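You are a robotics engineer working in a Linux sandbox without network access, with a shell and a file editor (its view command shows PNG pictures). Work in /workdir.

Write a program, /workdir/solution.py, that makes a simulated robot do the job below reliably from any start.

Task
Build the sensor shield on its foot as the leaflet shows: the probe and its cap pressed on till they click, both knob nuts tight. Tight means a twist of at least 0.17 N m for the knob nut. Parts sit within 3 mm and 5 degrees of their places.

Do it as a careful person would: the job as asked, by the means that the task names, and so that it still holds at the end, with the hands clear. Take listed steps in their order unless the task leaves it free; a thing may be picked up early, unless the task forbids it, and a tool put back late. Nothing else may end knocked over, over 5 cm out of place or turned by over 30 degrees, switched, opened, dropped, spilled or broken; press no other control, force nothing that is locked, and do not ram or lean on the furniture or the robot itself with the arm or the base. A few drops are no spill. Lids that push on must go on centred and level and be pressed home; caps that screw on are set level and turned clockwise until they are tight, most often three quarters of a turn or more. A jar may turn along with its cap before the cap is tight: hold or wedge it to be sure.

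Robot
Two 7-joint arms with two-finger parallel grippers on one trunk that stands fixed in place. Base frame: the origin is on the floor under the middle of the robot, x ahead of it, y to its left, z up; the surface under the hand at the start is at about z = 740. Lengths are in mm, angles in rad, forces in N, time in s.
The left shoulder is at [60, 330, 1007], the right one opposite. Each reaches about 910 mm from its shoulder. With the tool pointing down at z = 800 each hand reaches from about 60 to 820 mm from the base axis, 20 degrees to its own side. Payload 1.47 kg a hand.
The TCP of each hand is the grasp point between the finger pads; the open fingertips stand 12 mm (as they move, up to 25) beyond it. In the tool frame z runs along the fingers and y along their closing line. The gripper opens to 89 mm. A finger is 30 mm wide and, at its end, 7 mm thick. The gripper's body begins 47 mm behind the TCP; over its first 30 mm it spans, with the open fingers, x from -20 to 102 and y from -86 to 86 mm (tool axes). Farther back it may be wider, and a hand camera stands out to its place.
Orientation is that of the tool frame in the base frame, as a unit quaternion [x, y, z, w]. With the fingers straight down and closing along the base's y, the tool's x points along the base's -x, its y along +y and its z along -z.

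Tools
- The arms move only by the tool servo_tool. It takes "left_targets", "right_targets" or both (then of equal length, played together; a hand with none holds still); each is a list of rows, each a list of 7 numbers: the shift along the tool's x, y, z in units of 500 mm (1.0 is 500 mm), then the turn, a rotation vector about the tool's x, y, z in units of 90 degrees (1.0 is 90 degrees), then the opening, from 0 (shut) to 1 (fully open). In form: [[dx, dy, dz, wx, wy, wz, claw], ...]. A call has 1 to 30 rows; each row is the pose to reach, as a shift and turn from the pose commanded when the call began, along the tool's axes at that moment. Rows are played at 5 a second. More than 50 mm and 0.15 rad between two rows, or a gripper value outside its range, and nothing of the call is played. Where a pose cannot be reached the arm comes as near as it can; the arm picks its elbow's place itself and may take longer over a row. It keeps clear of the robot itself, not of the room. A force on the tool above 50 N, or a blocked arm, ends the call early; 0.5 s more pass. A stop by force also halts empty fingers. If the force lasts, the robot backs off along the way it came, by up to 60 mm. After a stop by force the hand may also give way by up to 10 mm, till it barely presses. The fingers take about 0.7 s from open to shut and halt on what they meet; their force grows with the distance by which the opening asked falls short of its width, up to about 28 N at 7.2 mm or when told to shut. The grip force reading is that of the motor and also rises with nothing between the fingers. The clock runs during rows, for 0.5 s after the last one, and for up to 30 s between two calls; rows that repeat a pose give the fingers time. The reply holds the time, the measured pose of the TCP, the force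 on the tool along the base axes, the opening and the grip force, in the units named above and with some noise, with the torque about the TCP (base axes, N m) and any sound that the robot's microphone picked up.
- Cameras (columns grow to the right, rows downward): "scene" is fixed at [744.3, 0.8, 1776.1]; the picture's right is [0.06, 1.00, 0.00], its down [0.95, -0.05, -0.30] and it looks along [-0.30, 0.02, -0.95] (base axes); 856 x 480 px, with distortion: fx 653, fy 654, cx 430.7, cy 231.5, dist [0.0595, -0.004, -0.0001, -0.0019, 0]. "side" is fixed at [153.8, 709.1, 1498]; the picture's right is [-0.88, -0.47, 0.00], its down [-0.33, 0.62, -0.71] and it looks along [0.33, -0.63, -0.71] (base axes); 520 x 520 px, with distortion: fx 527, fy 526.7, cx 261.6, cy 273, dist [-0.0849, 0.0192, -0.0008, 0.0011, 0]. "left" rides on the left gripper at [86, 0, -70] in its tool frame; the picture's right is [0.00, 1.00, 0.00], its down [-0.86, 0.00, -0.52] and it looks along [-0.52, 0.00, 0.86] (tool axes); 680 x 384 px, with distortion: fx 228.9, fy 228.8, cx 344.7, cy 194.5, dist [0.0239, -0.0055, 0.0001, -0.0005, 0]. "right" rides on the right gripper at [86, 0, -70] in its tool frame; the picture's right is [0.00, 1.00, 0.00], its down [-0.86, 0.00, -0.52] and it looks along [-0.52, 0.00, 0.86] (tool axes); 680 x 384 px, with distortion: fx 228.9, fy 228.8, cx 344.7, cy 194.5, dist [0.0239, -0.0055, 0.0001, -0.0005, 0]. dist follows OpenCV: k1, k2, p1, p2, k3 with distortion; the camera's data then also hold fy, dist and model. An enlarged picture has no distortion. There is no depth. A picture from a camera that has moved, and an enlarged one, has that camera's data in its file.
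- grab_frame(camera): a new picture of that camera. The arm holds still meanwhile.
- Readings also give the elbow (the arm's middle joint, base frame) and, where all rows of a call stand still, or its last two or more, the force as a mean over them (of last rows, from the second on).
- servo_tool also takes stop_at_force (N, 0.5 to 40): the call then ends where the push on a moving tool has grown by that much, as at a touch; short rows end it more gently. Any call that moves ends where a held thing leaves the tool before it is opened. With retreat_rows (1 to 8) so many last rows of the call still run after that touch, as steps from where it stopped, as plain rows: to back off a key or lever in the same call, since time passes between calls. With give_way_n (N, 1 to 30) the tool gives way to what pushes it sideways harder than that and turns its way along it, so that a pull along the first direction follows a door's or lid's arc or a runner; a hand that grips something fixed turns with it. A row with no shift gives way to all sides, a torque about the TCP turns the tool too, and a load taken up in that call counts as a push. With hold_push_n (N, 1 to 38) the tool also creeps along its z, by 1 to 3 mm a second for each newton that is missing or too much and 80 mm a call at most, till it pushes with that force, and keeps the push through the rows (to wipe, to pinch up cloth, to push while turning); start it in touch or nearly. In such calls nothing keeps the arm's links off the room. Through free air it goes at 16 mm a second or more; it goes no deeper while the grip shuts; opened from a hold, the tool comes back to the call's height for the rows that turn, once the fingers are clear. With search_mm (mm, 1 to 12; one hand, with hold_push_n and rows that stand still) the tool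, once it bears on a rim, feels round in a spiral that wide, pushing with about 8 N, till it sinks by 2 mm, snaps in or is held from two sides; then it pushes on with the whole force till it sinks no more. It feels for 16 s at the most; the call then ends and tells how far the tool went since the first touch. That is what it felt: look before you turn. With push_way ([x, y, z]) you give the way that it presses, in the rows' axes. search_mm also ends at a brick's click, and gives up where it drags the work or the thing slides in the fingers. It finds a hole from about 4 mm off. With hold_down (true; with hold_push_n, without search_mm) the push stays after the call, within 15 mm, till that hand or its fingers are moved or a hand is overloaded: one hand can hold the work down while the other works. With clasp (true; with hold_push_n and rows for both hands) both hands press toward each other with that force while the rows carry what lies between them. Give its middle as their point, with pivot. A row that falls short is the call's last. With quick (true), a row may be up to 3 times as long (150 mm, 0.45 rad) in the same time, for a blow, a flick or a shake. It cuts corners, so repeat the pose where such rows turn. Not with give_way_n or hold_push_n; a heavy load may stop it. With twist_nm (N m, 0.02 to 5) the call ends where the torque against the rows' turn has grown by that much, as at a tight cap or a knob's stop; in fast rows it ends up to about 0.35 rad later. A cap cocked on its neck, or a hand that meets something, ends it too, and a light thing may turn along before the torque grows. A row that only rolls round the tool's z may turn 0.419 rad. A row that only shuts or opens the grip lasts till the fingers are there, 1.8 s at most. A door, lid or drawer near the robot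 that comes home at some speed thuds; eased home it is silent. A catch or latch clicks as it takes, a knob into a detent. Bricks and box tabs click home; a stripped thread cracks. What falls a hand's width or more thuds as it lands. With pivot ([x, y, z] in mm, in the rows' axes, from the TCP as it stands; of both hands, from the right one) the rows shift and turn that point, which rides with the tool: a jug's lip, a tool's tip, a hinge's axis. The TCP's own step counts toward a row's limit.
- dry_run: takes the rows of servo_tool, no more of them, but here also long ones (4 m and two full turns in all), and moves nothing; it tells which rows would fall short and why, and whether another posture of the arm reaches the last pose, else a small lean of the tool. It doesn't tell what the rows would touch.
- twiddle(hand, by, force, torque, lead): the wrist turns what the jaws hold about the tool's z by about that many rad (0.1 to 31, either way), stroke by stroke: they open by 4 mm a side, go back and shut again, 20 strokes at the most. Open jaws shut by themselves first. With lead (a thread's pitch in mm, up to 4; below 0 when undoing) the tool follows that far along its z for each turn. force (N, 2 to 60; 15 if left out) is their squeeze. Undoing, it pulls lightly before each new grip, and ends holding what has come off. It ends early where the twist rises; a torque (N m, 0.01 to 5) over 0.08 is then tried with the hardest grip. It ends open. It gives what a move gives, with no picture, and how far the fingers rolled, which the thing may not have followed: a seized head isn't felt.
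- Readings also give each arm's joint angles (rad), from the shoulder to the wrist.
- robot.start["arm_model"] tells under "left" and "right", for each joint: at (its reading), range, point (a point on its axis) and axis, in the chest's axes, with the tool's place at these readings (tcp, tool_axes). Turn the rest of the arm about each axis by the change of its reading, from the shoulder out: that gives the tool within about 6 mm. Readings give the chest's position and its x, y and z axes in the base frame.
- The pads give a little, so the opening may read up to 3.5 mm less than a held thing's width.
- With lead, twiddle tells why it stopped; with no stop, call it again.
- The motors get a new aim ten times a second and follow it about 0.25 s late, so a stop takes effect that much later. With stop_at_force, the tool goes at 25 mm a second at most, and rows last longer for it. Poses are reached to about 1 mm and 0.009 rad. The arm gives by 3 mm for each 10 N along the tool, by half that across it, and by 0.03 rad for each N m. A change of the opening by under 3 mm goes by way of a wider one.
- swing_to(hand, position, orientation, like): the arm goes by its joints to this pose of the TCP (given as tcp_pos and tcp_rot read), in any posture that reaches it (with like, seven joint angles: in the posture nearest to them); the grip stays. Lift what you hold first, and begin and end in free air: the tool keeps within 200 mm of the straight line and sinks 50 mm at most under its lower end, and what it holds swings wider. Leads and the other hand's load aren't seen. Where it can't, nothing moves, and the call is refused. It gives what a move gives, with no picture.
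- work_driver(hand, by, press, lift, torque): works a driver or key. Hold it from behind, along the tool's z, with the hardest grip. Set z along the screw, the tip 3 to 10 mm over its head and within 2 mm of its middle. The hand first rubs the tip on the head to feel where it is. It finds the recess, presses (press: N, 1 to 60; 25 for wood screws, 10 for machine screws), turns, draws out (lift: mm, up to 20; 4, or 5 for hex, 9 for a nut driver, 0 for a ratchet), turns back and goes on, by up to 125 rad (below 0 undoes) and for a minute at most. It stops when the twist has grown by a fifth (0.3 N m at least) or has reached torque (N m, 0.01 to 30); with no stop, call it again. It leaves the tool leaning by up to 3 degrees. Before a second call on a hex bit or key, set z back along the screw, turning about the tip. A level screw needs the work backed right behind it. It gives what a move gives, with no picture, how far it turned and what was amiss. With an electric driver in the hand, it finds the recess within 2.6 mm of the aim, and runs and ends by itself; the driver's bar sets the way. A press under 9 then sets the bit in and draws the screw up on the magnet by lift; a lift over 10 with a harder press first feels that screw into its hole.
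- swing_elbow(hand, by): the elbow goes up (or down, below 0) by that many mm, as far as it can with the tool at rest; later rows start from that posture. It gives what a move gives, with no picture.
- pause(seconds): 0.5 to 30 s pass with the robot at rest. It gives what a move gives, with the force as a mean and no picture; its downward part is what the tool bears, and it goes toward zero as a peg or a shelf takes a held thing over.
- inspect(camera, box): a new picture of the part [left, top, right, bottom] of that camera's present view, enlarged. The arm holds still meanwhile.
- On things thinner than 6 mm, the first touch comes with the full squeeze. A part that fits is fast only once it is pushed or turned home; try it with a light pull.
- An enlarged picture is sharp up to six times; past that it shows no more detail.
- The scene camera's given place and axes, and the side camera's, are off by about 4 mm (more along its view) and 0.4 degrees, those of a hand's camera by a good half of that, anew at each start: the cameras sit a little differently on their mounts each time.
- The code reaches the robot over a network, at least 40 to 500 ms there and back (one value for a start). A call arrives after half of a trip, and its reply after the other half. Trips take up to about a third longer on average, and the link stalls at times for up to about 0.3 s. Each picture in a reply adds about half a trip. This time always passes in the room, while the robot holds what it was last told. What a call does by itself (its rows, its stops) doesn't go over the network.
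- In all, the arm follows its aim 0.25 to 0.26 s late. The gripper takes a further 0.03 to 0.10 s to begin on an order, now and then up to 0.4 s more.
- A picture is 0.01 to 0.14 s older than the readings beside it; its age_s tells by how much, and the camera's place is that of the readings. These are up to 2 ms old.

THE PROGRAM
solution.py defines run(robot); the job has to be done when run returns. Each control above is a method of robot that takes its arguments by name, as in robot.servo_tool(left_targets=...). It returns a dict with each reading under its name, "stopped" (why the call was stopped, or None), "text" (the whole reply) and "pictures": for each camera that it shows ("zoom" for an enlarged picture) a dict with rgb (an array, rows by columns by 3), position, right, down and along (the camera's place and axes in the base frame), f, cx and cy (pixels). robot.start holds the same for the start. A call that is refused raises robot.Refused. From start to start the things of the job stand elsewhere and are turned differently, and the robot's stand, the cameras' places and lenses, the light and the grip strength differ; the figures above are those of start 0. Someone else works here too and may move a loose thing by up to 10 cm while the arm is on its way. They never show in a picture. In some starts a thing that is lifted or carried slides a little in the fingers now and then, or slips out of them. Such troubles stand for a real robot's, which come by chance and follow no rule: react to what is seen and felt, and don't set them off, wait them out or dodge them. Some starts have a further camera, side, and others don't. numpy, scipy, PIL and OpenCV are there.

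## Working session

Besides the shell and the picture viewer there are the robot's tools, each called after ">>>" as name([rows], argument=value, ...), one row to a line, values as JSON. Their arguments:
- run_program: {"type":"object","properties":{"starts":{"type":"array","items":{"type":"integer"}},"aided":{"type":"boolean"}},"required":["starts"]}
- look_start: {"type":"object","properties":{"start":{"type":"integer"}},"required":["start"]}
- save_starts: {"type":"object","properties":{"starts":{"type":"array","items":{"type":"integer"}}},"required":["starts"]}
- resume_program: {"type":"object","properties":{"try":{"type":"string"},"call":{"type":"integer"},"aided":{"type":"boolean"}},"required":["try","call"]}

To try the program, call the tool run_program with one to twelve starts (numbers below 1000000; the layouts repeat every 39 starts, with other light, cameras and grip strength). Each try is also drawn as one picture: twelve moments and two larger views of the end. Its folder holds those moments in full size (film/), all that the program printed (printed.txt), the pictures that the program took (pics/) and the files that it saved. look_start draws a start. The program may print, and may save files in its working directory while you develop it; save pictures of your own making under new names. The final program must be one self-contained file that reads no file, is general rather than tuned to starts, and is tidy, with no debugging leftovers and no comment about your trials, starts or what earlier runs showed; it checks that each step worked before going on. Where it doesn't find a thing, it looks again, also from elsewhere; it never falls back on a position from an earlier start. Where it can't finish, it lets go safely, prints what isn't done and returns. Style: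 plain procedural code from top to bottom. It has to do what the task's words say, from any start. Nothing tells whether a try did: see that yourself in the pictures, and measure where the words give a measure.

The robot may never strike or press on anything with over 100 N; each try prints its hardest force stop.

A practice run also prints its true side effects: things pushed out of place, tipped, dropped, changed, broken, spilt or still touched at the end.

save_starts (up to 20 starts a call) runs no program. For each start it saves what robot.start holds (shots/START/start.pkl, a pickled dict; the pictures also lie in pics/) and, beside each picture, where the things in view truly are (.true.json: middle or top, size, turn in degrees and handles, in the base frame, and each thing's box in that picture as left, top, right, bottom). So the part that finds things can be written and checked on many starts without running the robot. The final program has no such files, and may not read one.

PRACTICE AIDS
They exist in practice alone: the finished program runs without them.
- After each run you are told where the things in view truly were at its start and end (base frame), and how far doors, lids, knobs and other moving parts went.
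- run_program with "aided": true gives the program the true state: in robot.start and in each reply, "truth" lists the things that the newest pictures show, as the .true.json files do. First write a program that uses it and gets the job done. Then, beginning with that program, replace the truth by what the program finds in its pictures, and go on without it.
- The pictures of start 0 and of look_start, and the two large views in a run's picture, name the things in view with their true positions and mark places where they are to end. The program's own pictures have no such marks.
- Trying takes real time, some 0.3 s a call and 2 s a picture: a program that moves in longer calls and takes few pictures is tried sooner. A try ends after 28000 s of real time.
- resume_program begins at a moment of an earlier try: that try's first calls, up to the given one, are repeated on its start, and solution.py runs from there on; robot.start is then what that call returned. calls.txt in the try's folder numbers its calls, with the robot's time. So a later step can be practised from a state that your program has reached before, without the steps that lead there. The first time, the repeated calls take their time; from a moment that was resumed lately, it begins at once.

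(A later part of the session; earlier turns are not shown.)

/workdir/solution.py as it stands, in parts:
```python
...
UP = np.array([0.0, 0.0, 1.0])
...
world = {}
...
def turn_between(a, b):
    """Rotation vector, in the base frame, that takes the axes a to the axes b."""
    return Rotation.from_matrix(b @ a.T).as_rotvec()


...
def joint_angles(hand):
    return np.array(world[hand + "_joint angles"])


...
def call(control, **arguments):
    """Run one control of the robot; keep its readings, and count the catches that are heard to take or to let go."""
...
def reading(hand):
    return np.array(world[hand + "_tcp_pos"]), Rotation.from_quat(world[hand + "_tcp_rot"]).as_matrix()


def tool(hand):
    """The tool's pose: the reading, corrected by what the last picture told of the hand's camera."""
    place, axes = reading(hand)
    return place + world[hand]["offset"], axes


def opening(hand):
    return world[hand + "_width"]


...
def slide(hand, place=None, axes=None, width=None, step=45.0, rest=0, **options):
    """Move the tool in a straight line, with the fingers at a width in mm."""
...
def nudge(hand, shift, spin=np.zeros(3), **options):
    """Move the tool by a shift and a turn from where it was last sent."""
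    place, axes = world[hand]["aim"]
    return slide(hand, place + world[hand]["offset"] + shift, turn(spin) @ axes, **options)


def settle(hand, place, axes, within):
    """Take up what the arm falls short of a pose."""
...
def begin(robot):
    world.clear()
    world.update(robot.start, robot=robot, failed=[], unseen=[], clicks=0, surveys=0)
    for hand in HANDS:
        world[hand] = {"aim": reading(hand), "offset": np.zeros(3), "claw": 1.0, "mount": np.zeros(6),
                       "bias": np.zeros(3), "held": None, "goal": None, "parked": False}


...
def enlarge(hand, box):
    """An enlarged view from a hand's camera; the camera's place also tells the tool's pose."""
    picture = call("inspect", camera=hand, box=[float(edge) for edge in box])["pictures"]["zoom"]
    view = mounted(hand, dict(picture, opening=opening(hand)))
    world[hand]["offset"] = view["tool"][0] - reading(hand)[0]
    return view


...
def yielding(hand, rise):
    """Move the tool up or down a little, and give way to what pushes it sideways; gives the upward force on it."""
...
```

```bash
cd /workdir; sed -n 60,270p dev/p1_base.py
```

```text
# ---------------------------------------------------------------- kinematics

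def forward(hand, joints):
    """Tool place, tool axes and Jacobian at the given joint angles."""
    model = world["arm_model"][hand]
    axes, shift = np.eye(3), np.array(world["chest position"])
    points, spins = [], []
    steps = turn(np.array(model["axis"]) * (joints - model["at"])[:, None])
    for point, axis, step in zip(np.array(model["point"]), model["axis"], steps):
        points.append(axes @ point + shift)
        spins.append(axes @ axis)
        shift = shift + axes @ (point - step @ point)
        axes = axes @ step
    place = axes @ model["tcp"] + shift
    jacobian = np.vstack([np.cross(spins, place - np.array(points)).T, 300 * np.array(spins).T])
    return place, axes @ np.array(model["tool_axes"]).T, jacobian


def shoulder(hand):
    return np.array(world["arm_model"][hand]["point"][0]) + world["chest position"]


def joint_angles(hand):
    return np.array(world[hand + "_joint angles"])


def reach_from(hand, joints, place, axes, margin=0.04, relax=0):
    """Joint angles for a tool pose, found from nearby ones; None if it is out of reach or a joint nears its limit."""
    low, high = np.array(world["arm_model"][hand]["range"]).T
    for step in range(50):
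        now, now_axes, jacobian = forward(hand, joints)
        miss = np.r_[place - now, 300 * turn_between(now_axes, axes)]
        if np.linalg.norm(miss) < 0.3 and step >= relax:
            return joints if min((joints - low).min(), (high - joints).min(), joints[3] - 0.36) > margin else None
        inverse = jacobian.T @ np.linalg.inv(jacobian @ jacobian.T + 100 * np.eye(6))
        pull = -0.3 * joints * [0, 0, 1, 0, 0.3, 0, 0] * (step < relax)
        change = inverse @ (miss - jacobian @ pull) + pull
        joints = joints + change / max(1.0, np.abs(change).max() / 0.3)
    return None


def posture(hand, place, axes):
    """Joint angles for a tool pose with the elbow and the wrist up, well clear of the joints' limits, or None."""
    side = 1.0 if hand == "right" else -1.0
    flange = place - 247 * axes[:, 2] - shoulder(hand)
    if np.linalg.norm(flange) > 722:
        return None
    azimuth = bearing(flange)
    roll = (bearing(np.cross(axes[:, 1], UP)) - azimuth) % 360
    lean = np.arctan2(axes[:, 2] @ heading(azimuth), -axes[2, 2])
    for twist in (0.0,) if axes[2, 2] < -0.9 else (0.0, 1.3, -1.3):
        guess = np.array([side * np.radians(azimuth), 0.2, 0.0, 1.8, twist, max(1.3 - lean, 0.8), side * np.radians(180 - roll)])
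        joints = reach_from(hand, guess, place, axes, 0.14, 10)
        if joints is not None and joints[5] > 0.25 and abs(joints[2]) < 1.0:
            return joints
    return None


def within_reach(hand, place, axes):
    """Whether the arm can go straight to a nearby pose from its present posture."""
    return reach_from(hand, joint_angles(hand), place, axes) is not None


# ---------------------------------------------------------------- motion

def call(control, **arguments):
    """Run one control of the robot; keep its readings, and count the catches that are heard to take or to let go."""
    try:
        reply = getattr(world["robot"], control)(**arguments)
    except world["robot"].Refused as refusal:
        raise Trouble(f"{control} was refused: {refusal}") from refusal
    world.update((name, value) for name, value in reply.items() if name.startswith(HANDS + ("chest",)))
    heard = str(reply.get("heard"))
    world["clicks"] += heard.count("snap") - heard.count("pop")
    return reply


def reading(hand):
    return np.array(world[hand + "_tcp_pos"]), Rotation.from_quat(world[hand + "_tcp_rot"]).as_matrix()


def tool(hand):
    """The tool's pose: the reading, corrected by what the last picture told of the hand's camera."""
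    place, axes = reading(hand)
    return place + world[hand]["offset"], axes


def opening(hand):
    return world[hand + "_width"]


def fingertip(width):
    """How far the fingertips stand beyond the TCP."""
    return float(np.interp(width, [0, 14, 31, 50, 67, 89], [24.4, 25.1, 25.1, 23.0, 19.8, 12.5]))


def slide(hand, place=None, axes=None, width=None, step=45.0, rest=0, **options):
    """Move the tool in a straight line, with the fingers at a width in mm."""
    arm = world[hand]
    if width is not None:
        arm["claw"] = float(np.clip(width / FULL_OPENING, 0, 1))
    start, start_axes = arm["aim"]
    goal = start if place is None else place - arm["offset"]
    goal_axes = start_axes if axes is None else axes
    shift, twist = start_axes.T @ (goal - start), start_axes.T @ turn_between(start_axes, goal_axes)
    count = int(np.clip(np.ceil(max(np.linalg.norm(shift) / step, np.linalg.norm(twist) / 0.14)), 1, 30 - rest))
    shares = np.minimum(np.arange(1, count + rest + 1) / count, 1.0)
    rows = [np.r_[shift * share / 500, twist * share / (np.pi / 2), arm["claw"]].tolist() for share in shares]
    reply = call("servo_tool", **{hand + "_targets": rows}, **options)
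    arm["aim"] = reading(hand) if reply["stopped"] or "hold_push_n" in options else (goal, goal_axes)
    return reply


def nudge(hand, shift, spin=np.zeros(3), **options):
    """Move the tool by a shift and a turn from where it was last sent."""
    place, axes = world[hand]["aim"]
    return slide(hand, place + world[hand]["offset"] + shift, turn(spin) @ axes, **options)


def settle(hand, place, axes, within):
    """Take up what the arm falls short of a pose."""
    for _ in range(8):
        now, now_axes = tool(hand)
        spin = turn_between(now_axes, axes)
        miss = place - now + np.cross(spin, 25 * axes[:, 2])
        if np.linalg.norm(miss * [1, 1, 0.4]) < within and np.linalg.norm(spin) < 0.012:
            return
        if nudge(hand, 0.6 * (place - now), 0.5 * spin, stop_at_force=6)["stopped"]:
            return
    if np.linalg.norm(tool(hand)[0] - place) > 3:
        raise Trouble(f"the {hand} hand falls short of {place.round()}")


def swing(hand, place, axes, joints):
    """Go by the joints, through free air, to a pose in a given posture; tells whether nothing stopped the arm."""
    arm = world[hand]
    goal = place - arm["offset"]
    reply = call("swing_to", hand=hand, position=goal.tolist(),
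                 orientation=Rotation.from_matrix(axes).as_quat().tolist(), like=joints.tolist())
    arm["aim"] = reading(hand) if reply["stopped"] else (goal, axes)
    return not reply["stopped"]


def begin(robot):
    world.clear()
    world.update(robot.start, robot=robot, failed=[], unseen=[], clicks=0, surveys=0)
    for hand in HANDS:
        world[hand] = {"aim": reading(hand), "offset": np.zeros(3), "claw": 1.0, "mount": np.zeros(6),
                       "bias": np.zeros(3), "held": None, "goal": None, "parked": False}


# ---------------------------------------------------------------- cameras

def project(view, points):
    """Pixels of base-frame points in a view."""
    local = (points - view["position"]) @ view["axes"]
    plane = local[..., :2] / np.maximum(local[..., 2:], 1.0)
    if "dist" in view:
        square = np.minimum((plane ** 2).sum(-1, keepdims=True), 3.5)
        plane = plane * (1 + view["dist"][0] * square + view["dist"][1] * square ** 2)
    return plane * view["f"] + [view["cx"], view["cy"]]


def sight(view, pixels):
    """Directions of the rays through pixels of an enlarged view."""
    plane = (np.asarray(pixels) - [view["cx"], view["cy"]]) / view["f"]
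    return unit(np.concatenate([plane, np.ones_like(plane[..., :1])], -1) @ view["axes"].T)


def at_height(view, pixels, z):
    rays = sight(view, pixels)
    return view["position"] + rays * (z - view["position"][2]) / rays[..., 2:]


def mounted(hand, picture, mount=None, bias=None):
    """A picture as a view, with the camera's pose corrected for its mount and for the arm's bias."""
    mount, bias = (world[hand]["mount"], world[hand]["bias"]) if mount is None else (mount, bias)
    axes = np.column_stack([picture["right"], picture["down"], picture["along"]])
    tool_axes = axes @ CAMERA_AXES.T
    return dict(picture, position=picture["position"] + axes @ mount[:3] - bias, axes=axes @ turn(mount[3:] / 1000),
                tool=(picture["position"] - tool_axes @ CAMERA_PLACE - bias, tool_axes), picture=picture, hand=hand)


def enlarge(hand, box):
    """An enlarged view from a hand's camera; the camera's place also tells the tool's pose."""
    picture = call("inspect", camera=hand, box=[float(edge) for edge in box])["pictures"]["zoom"]
    view = mounted(hand, dict(picture, opening=opening(hand)))
    world[hand]["offset"] = view["tool"][0] - reading(hand)[0]
    return view


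def view_from(hand, place, axes):
    """What a hand's camera would cover with the tool in a pose."""
    return dict(world["pictures"][hand], position=place + axes @ CAMERA_PLACE, axes=axes @ CAMERA_AXES,
                tool=(place, axes), picture={"opening": opening(hand)})


def look_at(hand, points, margin):
    """An enlarged view that holds the given points with a margin in mm round them."""
    view = view_from(hand, *tool(hand))
    points = np.atleast_2d(points)
    pixels = project(view, (points[:, None] + margin * np.vstack([np.eye(3), -np.eye(3)])).reshape(-1, 3))
    size = np.array(view["rgb"].shape[1::-1], float)
    half = size * np.clip((np.ptp(pixels, axis=0) / size).max(), 1 / 6, 1.0) / 2
    centre = np.clip((pixels.min(0) + pixels.max(0)) / 2, half, size - half)
    return enlarge(hand, np.r_[centre - half, centre + half])
```

```bash
cd /workdir; python - <<'E'
from PIL import Image, ImageDraw
m=Image.new('RGB',(3*600,3*340))
for i,n in enumerate((704,716,743,765,781,803,824,846,867)):
    t=Image.open(f'runs/030_start147/pics/{n}_zoom.png'); print(t.size); t=t.resize((600,340)); ImageDraw.Draw(t).text((5,5),str(n),fill=(255,0,0)); m.paste(t,((i%3)*600,(i//3)*340))
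m.save('p147b.png')
E
sed -n 1,60p dev/p2_see.py; grep -n "def hand_points" -A42 dev/p3_map.py; grep -n "def height_map" -A40 dev/p3_map.py
```

```text
(680, 385)
(680, 385)
(680, 385)
(680, 385)
(680, 385)
(680, 385)
(680, 385)
(680, 385)
(680, 385)


# ---------------------------------------------------------------- shapes

ROD_SPAN = 37.0
ROD_TOP = 118.0
HOLES = [(ROD_SPAN, 3.45), (-ROD_SPAN, 3.45)]

# Each part is round: (height, radius) corners of its profile, then further rims as (height, offset, radius).
SHAPES = {
    "spacer": ([(0, 7), (16, 7)], [(0, 0, 3.5), (16, 0, 3.5)]),
    "nut": ([(0, 7.7), (3.8, 7.7), (3.8, 11.35), (18, 11.35)], [(0, 0, 3.8), (18, 0, 3.1)]),
    "probe": ([(0, 8), (25.4, 8), (25.4, 6), (30.8, 6), (31.5, 2), (47, 2)], []),
    "cap": ([(0, 9.45), (25, 9.45), (28, 9.3)], [(0, 0, 6)]),
    "ring": ([(0, 58.3), (14.4, 47.2), (14.4, 25.1), (24, 25.1)], [(24, 0, 22.4)] + [(14.4, *hole) for hole in HOLES]),
    "roof": ([(0, 58.3), (14.4, 47.2), (14.4, 8), (25.5, 8)], [(14.4, *hole) for hole in HOLES]),
    "foot": ([(0, 60), (16, 60), (16, 11), (23, 11)], [(23, 0, 8.5)]),
    "socket": ([(-7, 11), (0, 11)], [(0, 0, 8.5)]),
    "rod": ([(-20, 3), (-2, 3), (0, 2)], []),
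    "stem": ([(-100, 3), (-2, 3), (0, 2)], []),
    "hole": ([(0, 3.45)], []),
}
LARGE = ("ring", "roof", "foot")


def length(kind):
    return max(height for height, _ in SHAPES[kind][0])


def radius(kind):
    return max(across for _, across in SHAPES[kind][0])


def standing(kind, base, yaw=0.0):
    """A part by its base's middle and its axes: along its holes, across them, and from its base to its top."""
    return {"kind": kind, "base": np.array(base, float), "axes": turn(np.radians(yaw) * UP)}


def tipped(kind, spot, yaw, lean):
    """A part that rests over a spot, with its axis tipped from the vertical towards yaw; at 90 degrees it lies."""
    part = {"kind": kind, "base": np.zeros(3), "axes": Rotation.from_euler("ZY", [yaw, lean], degrees=True).as_matrix()}
    return dict(part, base=spot - bulk(part) * [1, 1, 0] - bottom(part) * UP)


def middle(part):
    return part["base"] + part["axes"][:, 2] * length(part["kind"]) / 2


def bulk(part):
    """The middle of a part's body, which for the probe leaves out its thin tip."""
    return part["base"] + part["axes"][:, 2] * min(13.0, length(part["kind"]) / 2)


def upright(part):
    return part["axes"][2, 2] > 0.7


def on_end(part):
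    return abs(part["axes"][2, 2]) > 0.97

92:def hand_points(width):
93-    """Points on the gripper, its camera and the wrist, in the tool's axes."""
94-    gap, tip = width / 2, fingertip(width)
95-    finger = [box_points((-15, 15), (gap, gap + 7), (tip - 40, tip), 3.5),
96-              box_points((-10, 10), (gap + 7, gap + 14), (tip - 48, tip - 7), 5)]
97-    finger += [box_points((-13, 13), (gap + out, gap + out + 8), (tip - 40 - 0.55 * out, tip - 35 - 0.55 * out), 6)
98-               for out in range(14, 48, 8)]
99-    finger = np.vstack(finger)
100-    body = [box_points((-21, 23), (-54, 54), (-80, -45), 6), box_points((23, 28), (-26, 26), (-80, -45), 5),
101-            box_points((-38, 38), (-54, 54), (-150, -80), 9), box_points((-55, -30), (-19, 19), (-118, -75), 7),
102-            box_points((68, 106), (-24, 24), (-95, -55), 7), box_points((38, 68), (-8, 8), (-125, -85), 7),
103-            box_points((-60, 60), (-60, 60), (-300, -150), 25)]
104-    return np.vstack([finger, finger * [1, -1, 1]] + body)
105-
106-
107-def riding_points(hand):
108-    """Points on a hand and on what it holds."""
109-    held = world[hand]["held"]
110-    return np.vstack([hand_points(round(opening(hand)))] + ([rim_points(held)] if held else []))
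111-
112-
113-def headroom(heights, points, place, axes):
114-    """How far points that ride with the tool could go down from a pose before they touch something."""
115-    points = place + points @ axes.T
116-    return float((points[:, 2] - heights[cells(points)]).min())
117-
118-
119-def raised(place, height):
120-    return np.array([place[0], place[1], max(place[2], height)])
121-
122-
123-def ascent(hand, joints):
124-    """The arm's postures as the tool rises in steps from where some joint angles have it, as far as it reaches."""
125-    (place, axes, _), postures = forward(hand, joints), []
126-    while joints is not None and place[2] + RISE * len(postures) < 1180:
127-        postures.append(joints)
128-        joints = reach_from(hand, joints, place + RISE * len(postures) * UP, axes)
129-    return postures
130-
131-
132-def route(hand, goal, may_rise):
133-    """A clear way to a posture: how far the tool first rises, the postures that it swings through, and how far it then sinks."""
134-    heights, points = height_map()[1], riding_points(hand)
70:def height_map(*without):
71-    """The heights of everything but some parts, with a narrow and with a wide margin round each thing."""
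72-    heights = world["ground"].copy()
73-    for part in world["parts"] + world["built"] + world["rods"]:
74-        if not any(part is other for other in without):
75-            paint(heights, part)
76-    return [cv2.dilate(heights, disc(size)) for size in (5, 13)]
77-
78-
79-# ---------------------------------------------------------------- the hand among the things
80-
81-RISE = 20.0
82-
83-
84-def box_points(x, y, z, spacing):
85-    """Points on the faces of a box."""
86-    ticks = [np.linspace(low, high, int((high - low) / spacing) + 2) for low, high in (x, y, z)]
87-    points = np.stack(np.meshgrid(*ticks), -1).reshape(-1, 3)
88-    return points[((points == points.min(0)) | (points == points.max(0))).any(1)]
89-
90-
91-@functools.cache
92-def hand_points(width):
93-    """Points on the gripper, its camera and the wrist, in the tool's axes."""
94-    gap, tip = width / 2, fingertip(width)
95-    finger = [box_points((-15, 15), (gap, gap + 7), (tip - 40, tip), 3.5),
96-              box_points((-10, 10), (gap + 7, gap + 14), (tip - 48, tip - 7), 5)]
97-    finger += [box_points((-13, 13), (gap + out, gap + out + 8), (tip - 40 - 0.55 * out, tip - 35 - 0.55 * out), 6)
98-               for out in range(14, 48, 8)]
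99-    finger = np.vstack(finger)
100-    body = [box_points((-21, 23), (-54, 54), (-80, -45), 6), box_points((23, 28), (-26, 26), (-80, -45), 5),
101-            box_points((-38, 38), (-54, 54), (-150, -80), 9), box_points((-55, -30), (-19, 19), (-118, -75), 7),
102-            box_points((68, 106), (-24, 24), (-95, -55), 7), box_points((38, 68), (-8, 8), (-125, -85), 7),
103-            box_points((-60, 60), (-60, 60), (-300, -150), 25)]
104-    return np.vstack([finger, finger * [1, -1, 1]] + body)
105-
106-
107-def riding_points(hand):
108-    """Points on a hand and on what it holds."""
109-    held = world[hand]["held"]
110-    return np.vstack([hand_points(round(opening(hand)))] + ([rim_points(held)] if held else []))
```

View /workdir/p147b.png

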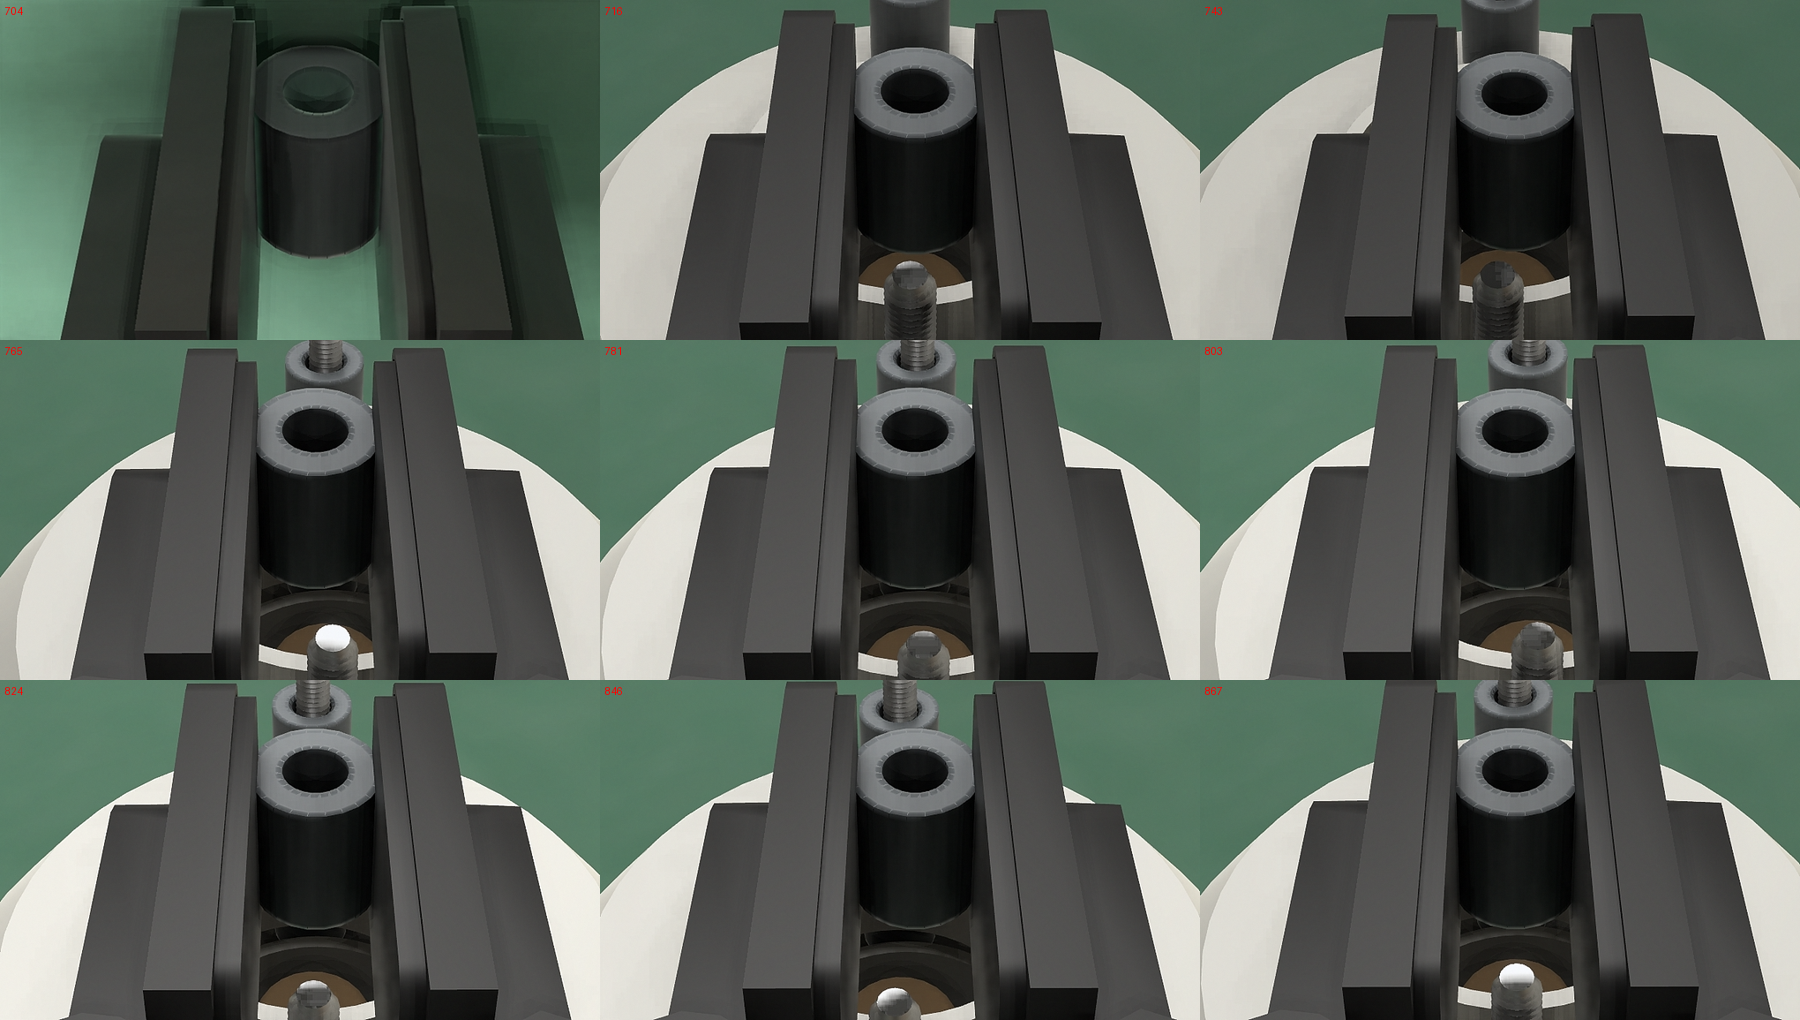

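```bash
cd /workdir
cat > dev/x11.py <<'E'

def run(robot):
    begin(robot)
    h='right'; world[h]['claw']=0.0
    np.set_printoptions(suppress=True,precision=2,linewidth=200)
    def show(t):
        p,a=reading(h); print(t,p.round(1),(1000*turn_between(a0,a)).round(),'F',world[h+'_wrist_force'],'T',world[h+'_torque'],'w',opening(h),'J',joint_angles(h))
    p0,a0=reading(h); print(a0); print(robot.start['text'][:900]); show('start')
    print(world['arm_model'][h]['range'])
    enlarge(h,[283,150,397,214])
    for i in range(18):
        r=nudge(h,-1.0*UP,rest=2); show(f'down {i}')
        if i%4==3: enlarge(h,[283,150,397,214])
        if world[h+'_wrist_force'][2]>10: break
    enlarge(h,[283,150,397,214]); call('grab_frame',camera='scene')
    try: call('grab_frame',camera='side')
    except Trouble: pass
    nudge(h,(p0[2]-world[h]['aim'][0][2])*UP,rest=2); show('up')
    for d in ([1,0,0],[1,0,0],[-1,0,0],[-1,0,0],[-1,0,0],[-1,0,0],[1,0,0],[1,0,0],[0,1,0],[0,1,0],[0,-1,0],[0,-1,0],[0,-1,0],[0,-1,0],[0,1,0],[0,1,0]):
        nudge(h,0.5*np.array(d,float),stop_at_force=6); show(f'side {d}')
    r=nudge(h,-14*UP,stop_at_force=10,step=1.5); show('lower'); print(r['stopped'])
    r=slide(h,rest=4,hold_push_n=8,search_mm=3,push_way=(-tool(h)[1][2]).tolist()); show('search'); print(r['text'])
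    enlarge(h,[283,150,397,214])
E
cat dev/p[1-5]_*.py dev/x11.py > solution.py; python -c "import solution"
```

```text
(no output)
```

>>> resume_program(try="030_start147", call=674)

```text
start 147: the program ran to its end; ended at 1142 s after 46 calls; force stops 0; side effects: rs louvre1 is still touched; rs spacer5 is still touched; picture: runs/031_start147/film.png
truly, at the start (base frame, mm): shield spacer middle [539.0, -17.0, 759.0], turned 125.0 degrees; shield spacer middle [389.0, -76.0, 746.0], turned 81.0 degrees; louvre ring middle [485.0, 285.0, 763.0], turned -90.0 degrees; shield spacer middle [443.0, 199.0, 759.0], turned -60.0 degrees; shield spacer middle [458.0, -273.0, 759.0], turned -24.0 degrees; louvre ring middle [485.0, 435.0, 763.0], turned -90.0 degrees; shield spacer middle [381.0, -220.0, 748.0], turned -107.0 degrees; shield spacer middle [742.0, -239.0, 746.0], turned 112.0 degrees; louvre ring middle [635.0, 285.0, 763.0], turned -90.0 degrees; shield spacer middle [728.0, -94.0, 746.0], turned 87.0 degrees; shield spacer middle [390.0, 109.0, 748.0], turned -177.0 degrees; louvre ring middle [635.0, 435.0, 763.0], turned -90.0 degrees; shield spacer middle [380.0, -169.0, 748.0], turned 136.0 degrees; shield spacer middle [611.0, -273.0, 759.0], turned 125.0 degrees; shield roof middle [630.0, -50.0, 764.0], turned -90.0 degrees; temperature probe middle [490.0, 61.0, 775.0], turned 104.0 degrees
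truly, at the end (base frame, mm): shield spacer middle [580.0, 84.0, 775.0], turned -180.0 degrees; shield spacer middle [580.0, 158.0, 848.0], turned -68.0 degrees; louvre ring middle [581.0, 120.0, 801.0], turned -90.0 degrees; shield spacer middle [580.0, 158.0, 775.0], turned -49.0 degrees; shield spacer middle [580.0, 84.0, 811.0], turned 69.0 degrees; louvre ring middle [580.0, 121.0, 838.0], turned -90.0 degrees; shield spacer middle [580.0, 157.0, 811.0], turned -42.0 degrees; shield spacer middle [580.0, 84.0, 855.0], turned 114.0 degrees; louvre ring middle [581.0, 122.0, 783.0], turned -90.0 degrees; shield spacer middle [580.0, 84.0, 830.0], turned -7.0 degrees; shield spacer middle [580.0, 157.0, 830.0], turned -175.0 degrees; louvre ring middle [579.0, 120.0, 820.0], turned -90.0 degrees; shield spacer middle [580.0, 157.0, 793.0], turned -148.0 degrees; shield spacer middle [580.0, 83.0, 793.0], turned 113.0 degrees; shield roof middle [630.0, -50.0, 764.0], turned -90.0 degrees; temperature probe middle [580.0, 121.0, 791.0], turned 74.0 degrees
1.75  1.65  1.23 -2.58]
side [0, 1, 0] [579.8  64.9 882.5] [-4. -6.  2.] F [-0.2, -0.8, 0.8] T [0.04, -0.05, -0.02] w 12.7 J [ 0.03  0.8   0.34  1.75  1.65  1.23 -2.58]
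side [0, -1, 0] [579.7  64.9 882.3] [-4. -6.  2.] F [-0.7, 0.0, -0.7] T [0.01, 0.01, 0.0] w 12.7 J [ 0.03  0.81  0.34  1.75  1.65  1.23 -2.58]
side [0, -1, 0] [579.7  64.9 882.4] [-4. -6.  2.] F [-0.1, -0.8, 1.2] T [0.0, 0.02, 0.01] w 12.7 J [ 0.03  0.8   0.34  1.75  1.65  1.23 -2.58]
side [0, -1, 0] [579.7  64.9 882.4] [-4. -6.  2.] F [0.5, 0.0, 1.1] T [-0.01, 0.02, 0.02] w 12.7 J [ 0.03  0.8   0.34  1.75  1.65  1.23 -2.58]
side [0, -1, 0] [579.2  63.5 882.3] [-4. -6.  2.] F [-0.4, 0.1, 0.9] T [0.06, 0.02, -0.01] w 12.7 J [ 0.02  0.8   0.34  1.76  1.65  1.23 -2.58]
side [0, 1, 0] [579.8  65.1 882.1] [-4. -6.  2.] F [-0.4, -0.3, 0.6] T [0.04, -0.01, 0.01] w 12.7 J [ 0.03  0.81  0.34  1.75  1.65  1.23 -2.58]
side [0, 1, 0] [579.9  64.9 882.3] [-4. -6.  2.] F [-0.4, -0.4, -0.9] T [0.0, 0.04, -0.03] w 12.7 J [ 0.03  0.8   0.34  1.75  1.65  1.23 -2.58]
lower [579.9  64.6 876.3] [-4. -6.  6.] F [0.1, -1.1, -0.2] T [-0.03, -0.02, 0.0] w 12.7 J [ 0.03  0.82  0.34  1.74  1.65  1.23 -2.58]
stopped in row 10 (right hand): the force on the tool changed by as much as was asked; the commanded pose now lies on the row's line, as far along as the tool got
search [580.7  63.5 855.3] [14. -8. 26.] F [-0.2, 0.1, 1.1] T [0.02, 0.02, 0.0] w 12.7 J [ 0.03  0.89  0.33  1.7   1.62  1.26 -2.6 ]
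time: 1141.3
left_tcp_pos: [307.9, 576.0, 1026.4]
left_tcp_rot: [0.924, -0.383, 0.001, 0.001]
left_wrist_force: [-0.9, -0.7, -1.0]
left_mean force: [0.06, -0.03, -0.01]
left_torque: [0.0, -0.01, -0.02]
left_width: 21.3
left_grasp_force: 0.0
left_joint angles: [-0.764, -0.438, -0.016, 2.292, -0.005, 1.29, -1.562]
left_elbow: [2.4, 276.6, 1298.0]
right_tcp_pos: [580.7, 63.5, 855.3]
right_tcp_rot: [-0.486, -0.505, -0.498, 0.512]
right_wrist_force: [-0.2, 0.1, 1.1]
right_mean force: [-0.99, -2.09, 5.07]
right_torque: [0.02, 0.02, 0.0]
right_width: 12.7
right_grasp_force: 27.7
right_joint angles: [0.028, 0.894, 0.332, 1.695, 1.618, 1.26, -2.602]
right_elbow: [318.2, -306.4, 1151.2]
right joints allow a turn about the tool's z of: [5.585, -0.349]
the right tool went since the first touch: [0.5, -1.1, -20.9]
chest position: [0.0, -0.1, 1007.0]
chest axes: [[1.0, 0.0, 0.0], [0.0, 1.0, 0.0], [0.0, 0.0, 1.0]]
stopped in row 5 (right hand): it sank and bears again, or is held from two sides; the commanded pose is now the measured one
```

```bash
cd /workdir; cp dev/final_a.py solution.py; head -c 7500 runs/031_start147/printed.txt; ls runs/031_start147/pics | tail -20; sed -n 136,215p dev/p3_map.py
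```

```text
[[ 0.    1.   -0.01]
 [-0.    0.01  1.  ]
 [ 1.   -0.    0.01]]
time: 1088.8
left_tcp_pos: [307.9, 576.0, 1026.4]
left_tcp_rot: [0.924, -0.383, 0.001, 0.001]
left_wrist_force: [0.1, -0.2, 0.4]
left_torque: [0.0, 0.02, 0.02]
left_width: 21.3
left_grasp_force: 0.0
left_joint angles: [-0.764, -0.438, -0.016, 2.292, -0.005, 1.29, -1.562]
left_elbow: [2.4, 276.6, 1298.0]
right_tcp_pos: [580.8, 65.1, 882.2]
right_tcp_rot: [-0.498, -0.5, -0.499, 0.504]
right_wrist_force: [-0.3, -0.5, 0.2]
right_torque: [-0.02, 0.01, -0.03]
right_width: 12.7
right_grasp_force: 28.2
right_joint angles: [0.03, 0.806, 0.337, 1.751, 1.655, 1.232, -2.573]
right_elbow: [307.5, -305.6, 1174.6]
right joints allow a turn about the tool's z of: [5.585, -0.349]
chest position: [0.0, -0.1, 1007.0]
chest axes: [[1.0, 0.0, 0.0], [0.0, 1.0, 0.0], [0.0, 0.0, 1.0]]
start [580.8  65.1 882.2] [0. 0. 0.] F [-0.3, -0.5, 0.2] T [-0.02, 0.01, -0.03] w 12.7 J [ 0.03  0.81  0.34  1.75  1.66  1.23 -2.57]
[[-3.05433, 3.05433], [-2.02458, 2.05949], [-3.05433, 3.05433], [-0.05236, 3.15905], [-3.05433, 3.05433], [-1.65806, 3.10669], [-3.05433, 3.05433]]
down 0 [580.8  64.3 882.4] [ 0. -0.  2.] F [-0.1, -0.8, -0.5] T [-0.01, -0.01, 0.0] w 12.7 J [ 0.03  0.81  0.34  1.75  1.66  1.23 -2.57]
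down 1 [580.7  64.4 881.2] [ 0. -0.  2.] F [-0.9, 0.0, 0.2] T [0.0, -0.01, 0.01] w 12.7 J [ 0.03  0.81  0.34  1.75  1.66  1.23 -2.57]
down 2 [581.5  65.2 879.8] [-9. -3.  1.] F [0.6, 0.8, -0.4] T [0.01, 0.0, 0.02] w 12.7 J [ 0.03  0.81  0.33  1.75  1.65  1.23 -2.57]
down 3 [581.2  65.2 878.3] [-9. -3.  1.] F [0.2, -0.1, -0.3] T [-0.01, -0.01, -0.01] w 12.7 J [ 0.03  0.81  0.33  1.74  1.65  1.23 -2.57]
down 4 [580.1  65.1 877.3] [-9. -3.  1.] F [0.3, 0.3, 0.2] T [0.01, 0.03, 0.01] w 12.7 J [ 0.03  0.81  0.33  1.75  1.65  1.23 -2.58]
down 5 [580.4  64.8 876.6] [-7. -3.  3.] F [0.0, -0.1, 1.7] T [0.01, 0.02, -0.01] w 12.7 J [ 0.03  0.82  0.33  1.75  1.65  1.23 -2.58]
down 6 [580.5  64.6 876.4] [-7. -3.  3.] F [0.1, -0.3, 2.3] T [0.07, 0.02, 0.0] w 12.7 J [ 0.03  0.82  0.33  1.75  1.65  1.23 -2.58]
down 7 [580.4  64.4 876.1] [-5. -5. -1.] F [0.6, -1.3, 4.5] T [0.05, 0.0, 0.0] w 12.7 J [ 0.03  0.82  0.33  1.75  1.65  1.23 -2.58]
down 8 [580.   64.1 875.6] [-5. -5. -1.] F [1.5, -1.7, 4.4] T [0.06, 0.01, -0.01] w 12.7 J [ 0.03  0.82  0.33  1.75  1.65  1.23 -2.58]
down 9 [579.6  63.9 870. ] [-8. -4.  0.] F [0.1, -2.8, -1.2] T [-0.06, -0.01, 0.02] w 12.7 J [ 0.03  0.83  0.33  1.74  1.65  1.23 -2.59]
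down 10 [579.8  63.8 870.9] [-5. -7.  1.] F [0.6, -1.9, -1.7] T [-0.08, -0.05, -0.01] w 12.7 J [ 0.03  0.83  0.33  1.74  1.65  1.23 -2.59]
down 11 [579.7  63.8 870.4] [-4. -6.  2.] F [0.8, -1.2, 1.3] T [0.0, -0.01, 0.0] w 12.7 J [ 0.03  0.83  0.33  1.74  1.65  1.23 -2.59]
down 12 [579.9  63.7 869.9] [-4. -6.  2.] F [0.5, 0.3, -0.1] T [0.0, 0.0, 0.05] w 12.7 J [ 0.03  0.83  0.33  1.74  1.65  1.23 -2.59]
down 13 [580.6  63.9 868.3] [-3. -5.  1.] F [-0.6, -0.8, 1.0] T [0.0, 0.01, 0.01] w 12.7 J [ 0.03  0.84  0.33  1.74  1.65  1.23 -2.6 ]
down 14 [580.2  63.9 867.5] [-4. -6.  2.] F [-0.1, -1.8, 2.5] T [0.0, -0.02, 0.01] w 12.7 J [ 0.03  0.84  0.33  1.74  1.65  1.23 -2.6 ]
down 15 [580.3  63.8 865.9] [-4. -6.  2.] F [-0.1, 0.4, 0.3] T [0.01, 0.0, 0.02] w 12.7 J [ 0.03  0.84  0.33  1.74  1.65  1.23 -2.6 ]
down 16 [580.6  63.8 866.2] [-4. -6. -0.] F [-0.1, 0.0, -0.6] T [0.0, 0.02, -0.01] w 12.7 J [ 0.03  0.84  0.33  1.74  1.65  1.23 -2.6 ]
down 17 [580.4  63.9 864.4] [-4. -6. -0.] F [-0.1, -0.6, -0.7] T [0.04, 0.0, -0.01] w 12.7 J [ 0.03  0.85  0.33  1.73  1.65  1.23 -2.6 ]
up [580.   62.7 882.5] [-4. -6.  2.] F [0.1, 0.9, -1.2] T [0.03, -0.01, -0.02] w 12.7 J [ 0.02  0.8   0.34  1.76  1.65  1.23 -2.58]
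side [1, 0, 0] [580.9  63.1 882.2] [-4. -6.  2.] F [-0.8, -0.2, 0.0] T [0.01, -0.03, 0.02] w 12.7 J [ 0.03  0.81  0.34  1.75  1.65  1.23 -2.57]
side [1, 0, 0] [581.5  64.4 882.3] [-4. -6.  2.] F [-0.7, 0.9, -0.2] T [-0.04, 0.03, 0.02] w 12.7 J [ 0.03  0.81  0.34  1.75  1.65  1.23 -2.57]
side [-1, 0, 0] [581.6  64.3 882.3] [-4. -6.  2.] F [-0.1, -0.2, -0.5] T [-0.01, 0.0, 0.0] w 12.7 J [ 0.03  0.81  0.34  1.75  1.65  1.23 -2.57]
side [-1, 0, 0] [581.6  64.2 882.3] [-4. -6.  2.] F [0.0, -0.6, 0.1] T [0.0, 0.02, -0.03] w 12.7 J [ 0.03  0.81  0.34  1.75  1.65  1.23 -2.57]
side [-1, 0, 0] [579.8  63.7 882.2] [-4. -6.  2.] F [0.0, 0.1, -0.5] T [0.01, -0.01, 0.02] w 12.7 J [ 0.03  0.8   0.34  1.75  1.65  1.23 -2.58]
side [-1, 0, 0] [579.1  63.6 882.3] [-4. -6.  2.] F [-0.1, 0.1, 0.2] T [0.02, -0.01, -0.01] w 12.7 J [ 0.03  0.8   0.34  1.76  1.65  1.23 -2.58]
side [1, 0, 0] [579.1  63.6 882.2] [-4. -6.  2.] F [-0.8, 1.0, -0.6] T [-0.02, -0.02, 0.0] w 12.7 J [ 0.03  0.8   0.34  1.76  1.65  1.23 -2.58]
side [1, 0, 0] [579.1  63.7 882.3] [-4. -6.  2.] F [-0.4, 0.6, -0.3] T [-0.02, 0.0, -0.01] w 12.7 J [ 0.03  0.8   0.34  1.76  1.65  1.23 -2.58]
side [0, 1, 0] [579.7  65.  881.3] [-4. -6.  2.] F [0.6, -0.6, 0.2] T [0.02, 0.01, -0.01] w 12.7 J [ 0.03  0.81  0.34  1.75  1.65  1.23 -2.58]
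side [0, 1, 0] [579.8  64.9 882.5] [-4. -6.  2.] F [-0.2, -0.8, 0.8] T [0.04, -0.05, -0.02] w 12.7 J [ 0.03  0.8   0.34  1.75  1.65  1.23 -2.58]
side [0, -1, 0] [579.7  64.9 882.3] [-4. -6.  2.] F [-0.7, 0.0, -0.7] T [0.01, 0.01, 0.0] w 12.7 J [ 0.03  0.81  0.34  1.75  1.65  1.23 -2.58]
side [0, -1, 0] [579.7  64.9 882.4] [-4. -6.  2.] F [-0.1, -0.8, 1.2] T [0.0, 0.02, 0.01] w 12.7 J [ 0.03  0.8   0.34  1.75  1.65  1.23 -2.58]
side [0, -1, 0] [579.7  64.9 882.4] [-4. -6.  2.] F [0.5, 0.0, 1.1] T [-0.01, 0.02, 0.02] w 12.7 J [ 0.03  0.8   0.34  1.75  1.65  1.23 -2.58]
side [0, -1, 0] [579.2  63.5 882.3] [-4. -6.  2.] F [-0.4, 0.1, 0.9] T [0.06, 0.02, -0.01] w 12.7 J [ 0.02  0.8   0.34  1.76  1.65  1.23 -2.58]
side [0, 1, 0] [579.8  65.1 882.1] [-4. -6.  2.] F [-0.4, -0.3, 0.6] T [0.04, -0.01, 0.01] w 12.7 J [ 0.03  0.81  0.34  1.75  1.65  1.23 -2.58]
side [0, 1, 0] [579.9  64.9 882.3] [-4. -6.  2.] F [-0.4, -0.4, -0.9] T [0.0, 0.04, -0.03] w 12.7 J [ 0.03  0.8   0.34  1.75  1.65  1.23 -2.58]
lower [579.9  64.6 876.3] [-4. -6.  6.] F [0.1, -1.1, -0.2] T [-0.03, -0.02, 0.0] w 12.7 J [ 0.03  0.82  0.34  1.74  1.65  1.23 -2.58]
stopped in row 10 (right hand): the force on the tool changed by as much as was asked; the commanded pose now lies on the row's line, as far along as the tool got
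search [580.7  63.5 855.3] [14. -8. 26.] F [-0.2, 0.1, 1.1] T [0.02, 0.02, 0.0] w 12.7 J [ 0.03  0.89  0.33  1.7   1.62  1.26 -2.6 ]
time: 1141.3
left_tcp_pos: [307.9, 576.0, 1026.4]
left_tcp_rot: [0.924, -0.383, 0.001, 0.001]
left_wrist_force: [-0.9, -0.7, -1.0]
left_mean force: [0.06, -0.03, -0.01]
left_torque: [0.0, -0.01, -0.02]
left_width: 21.3
left_grasp_force: 0.0
left_joint angles: [-0.764, -0.438, -0.016, 2.292, -0.005, 1.29, -1.562]
left_elbow: [2.4, 276.6, 1298.0]
right_tcp_pos: [580.7, 63.5, 855.3]
right_tcp_rot: [-0.486, -0.505, -0.498, 0.512]
right_wrist_force: [-0.2, 0.1, 1.1]
right_mean force: [-0.99, -2.09, 5.07]
right_torque: [0.02, 0.02, 0.0]
right_width: 12.7
right_grasp_force: 27.7
right_joint angles: [0.028, 0.894, 0.332, 1.695, 1.618, 1.26, -2.602]
right_elbow: [318.2, -306.4, 1151.2]
right joints allow a turn about the tool's z of: [5.585, -0.349]
the right tool went since the first touch: [0.5, -1.1, -20.9]
chest position: [0.0, -0.1, 1007.0]
chest axes: [[1.0, 0.0, 0.0], [0.0, 1.0, 0.0], [0.0, 0.0, 1.0]]
stopped in row 5 (right hand): it sank and bears again, or is held from two sides; the commanded pose is now the measured one
727_zoom.json
727_zoom.png
732_zoom.json
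732_zoom.png
737_zoom.json
737_zoom.png
742_zoom.json
742_zoom.png
747_zoom.json
747_zoom.png
750_zoom.json
750_zoom.png
751_scene.json
751_scene.png
752_side.json
752_side.png
772_zoom.json
772_zoom.png
    ends = [ascent(hand, joint_angles(hand))[:None if may_rise else 1], ascent(hand, goal)]
    lows = np.array([forward(hand, end[0])[0][2] for end in ends])
    shares = np.linspace(0, 1, 25)
    best, least = None, np.inf
    for arch, height in itertools.product((0.0, 0.25, 0.5), np.arange(lows.min(), 1180, RISE)):
        first, last = np.clip(np.round((height - lows) / RISE), 0, [len(end) - 1 for end in ends]).astype(int)
        way = np.linspace(ends[0][first], ends[1][last], len(shares))
        way[:, 1] -= arch * np.sin(np.pi * shares)
        poses = [forward(hand, joints)[:2] for joints in way]
        lack = sum(max(0.0, 22 - headroom(wide, points, *pose)) for pose in poses)
        if lack < least - 8 - 40 * arch and all(headroom(heights, points, *pose) > 2 for pose in poses[1:]):
            best, least = (first * RISE, way, last * RISE), lack
        if least <= 8:
            break
    if best is None:
        raise Trouble(f"the {hand} hand finds no clear way")
    return best


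def cross_over(hand, way, place, axes):
    """Swing through some postures to a pose, in stages that keep close to them; tells whether nothing stopped the arm."""
    last = len(way) - 1
    stride = int(last / np.ceil(abs(np.diff(way, axis=0)).sum(0)[:6].max() / 0.9 + 1e-3))
    stride = min(stride, 6) if abs(way[last // 2] - (way[0] + way[last]) / 2).max() > 0.1 else stride
    here = 0
    while here < last:
        there = last if here + 1.5 * stride > last else here + stride
        try:
            if not swing(hand, *((place, axes) if there == last else forward(hand, way[there])[:2]), way[there]):
                return False
            here = there
        except Trouble:
            if stride < 3:
                raise
            stride //= 2
    return True


def travel(hand, place, axes):
    """Bring the tool to a pose over everything on the table: up as far as needed, across, and down."""
    goal = posture(hand, place, axes)
    if goal is None:
        raise Trouble(f"the {hand} hand does not reach {place.round()}")
    world[hand]["parked"] = False
    for may_rise in (True, True, False):
        rise, way, fall = route(hand, goal, may_rise)
        if not rise:
            break
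        if nudge(hand, rise * UP)["stopped"]:
            raise Trouble(f"the {hand} hand was stopped on its way up")
    if (not cross_over(hand, way, place + fall * UP, axes) or fall and slide(hand, place, axes)["stopped"]
            or np.linalg.norm(tool(hand)[0] - place) > 8):
        raise Trouble(f"the {hand} hand did not get to {place.round()}")


def park(hand):
    """Take a hand out to its own side, clear of the other."""
    if not world[hand]["parked"]:
        side = 1 if hand == "left" else -1
        travel(hand, shoulder(hand) + 350 * heading(side * 45) + 20 * UP, attitude(side * 135))
        world[hand]["parked"] = True


def make_way_for(hand):
    park(HANDS[1 - HANDS.index(hand)])


# ---------------------------------------------------------------- looking round

def overview(hand, point):
    """A wide view of the table round a point, from well above it."""
    make_way_for(hand)
    away = (point - shoulder(hand)) * [1, 1, 0]
    place = raised(point - unit(away) * (np.linalg.norm(away) - np.clip(np.linalg.norm(away), 290, 640)), 1000)
    yaw = max(0, bearing(away) + 20) if hand == "left" else min(0, bearing(away) - 20)
    if opening(hand) < 80 and not world[hand]["held"]:
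        slide(hand, width=FULL_OPENING)
    travel(hand, place, attitude(yaw))
    return enlarge(hand, [133, 0, 547, 234])
```

```bash
cd /workdir; cat > dev/x12.py <<'E'

def run(robot):
    begin(robot)
    h='right'; world[h]['claw']=0.0
    np.set_printoptions(suppress=True,precision=1,linewidth=200)
    p0,a0=reading(h)
    for dx,dy in ((0.6,1.3),(0,1.2),(0,-1.2),(1.2,0),(-1.2,0),(0.9,0.9),(-0.9,0.9),(0,1.6),(0,-1.6),(0.8,-0.9),(0,0.8),(1.5,0),(0,2.2),(0.6,1.3),(0,1.0),(-0.8,-0.9),(0,0)):
        p=np.array([580.2+dx,63.8+dy,882.2]); slide(h,p,a0); settle(h,p,a0,0.35)
        t=f"aim {dx,dy} at {reading(h)[0]-[580.2,63.8,879.2]}"
        r=nudge(h,(868.2-reading(h)[0][2])*UP,stop_at_force=10,step=1.5)
        t+=f" -> {reading(h)[0]-[580.2,63.8,879.2]} {'STOP' if r['stopped'] else ''}"
        for _ in range(7):
            if not -7<=reading(h)[0][2]-879.2<-1.5: break
            f=yielding(h,-1.0); t+=f"\n      {reading(h)[0]-[580.2,63.8,879.2]} F{world[h+'_wrist_force']}"
            if f>9: break
        print(t, 'ON' if reading(h)[0][2]<872.2 else 'FAIL', 'w',opening(h))
        nudge(h,(884-world[h]['aim'][0][2])*UP)
    enlarge(h,[283,150,397,214])
E
cat dev/p[1-5]_*.py dev/x12.py > solution.py; python -c "import solution"
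```

```text
(no output)
```

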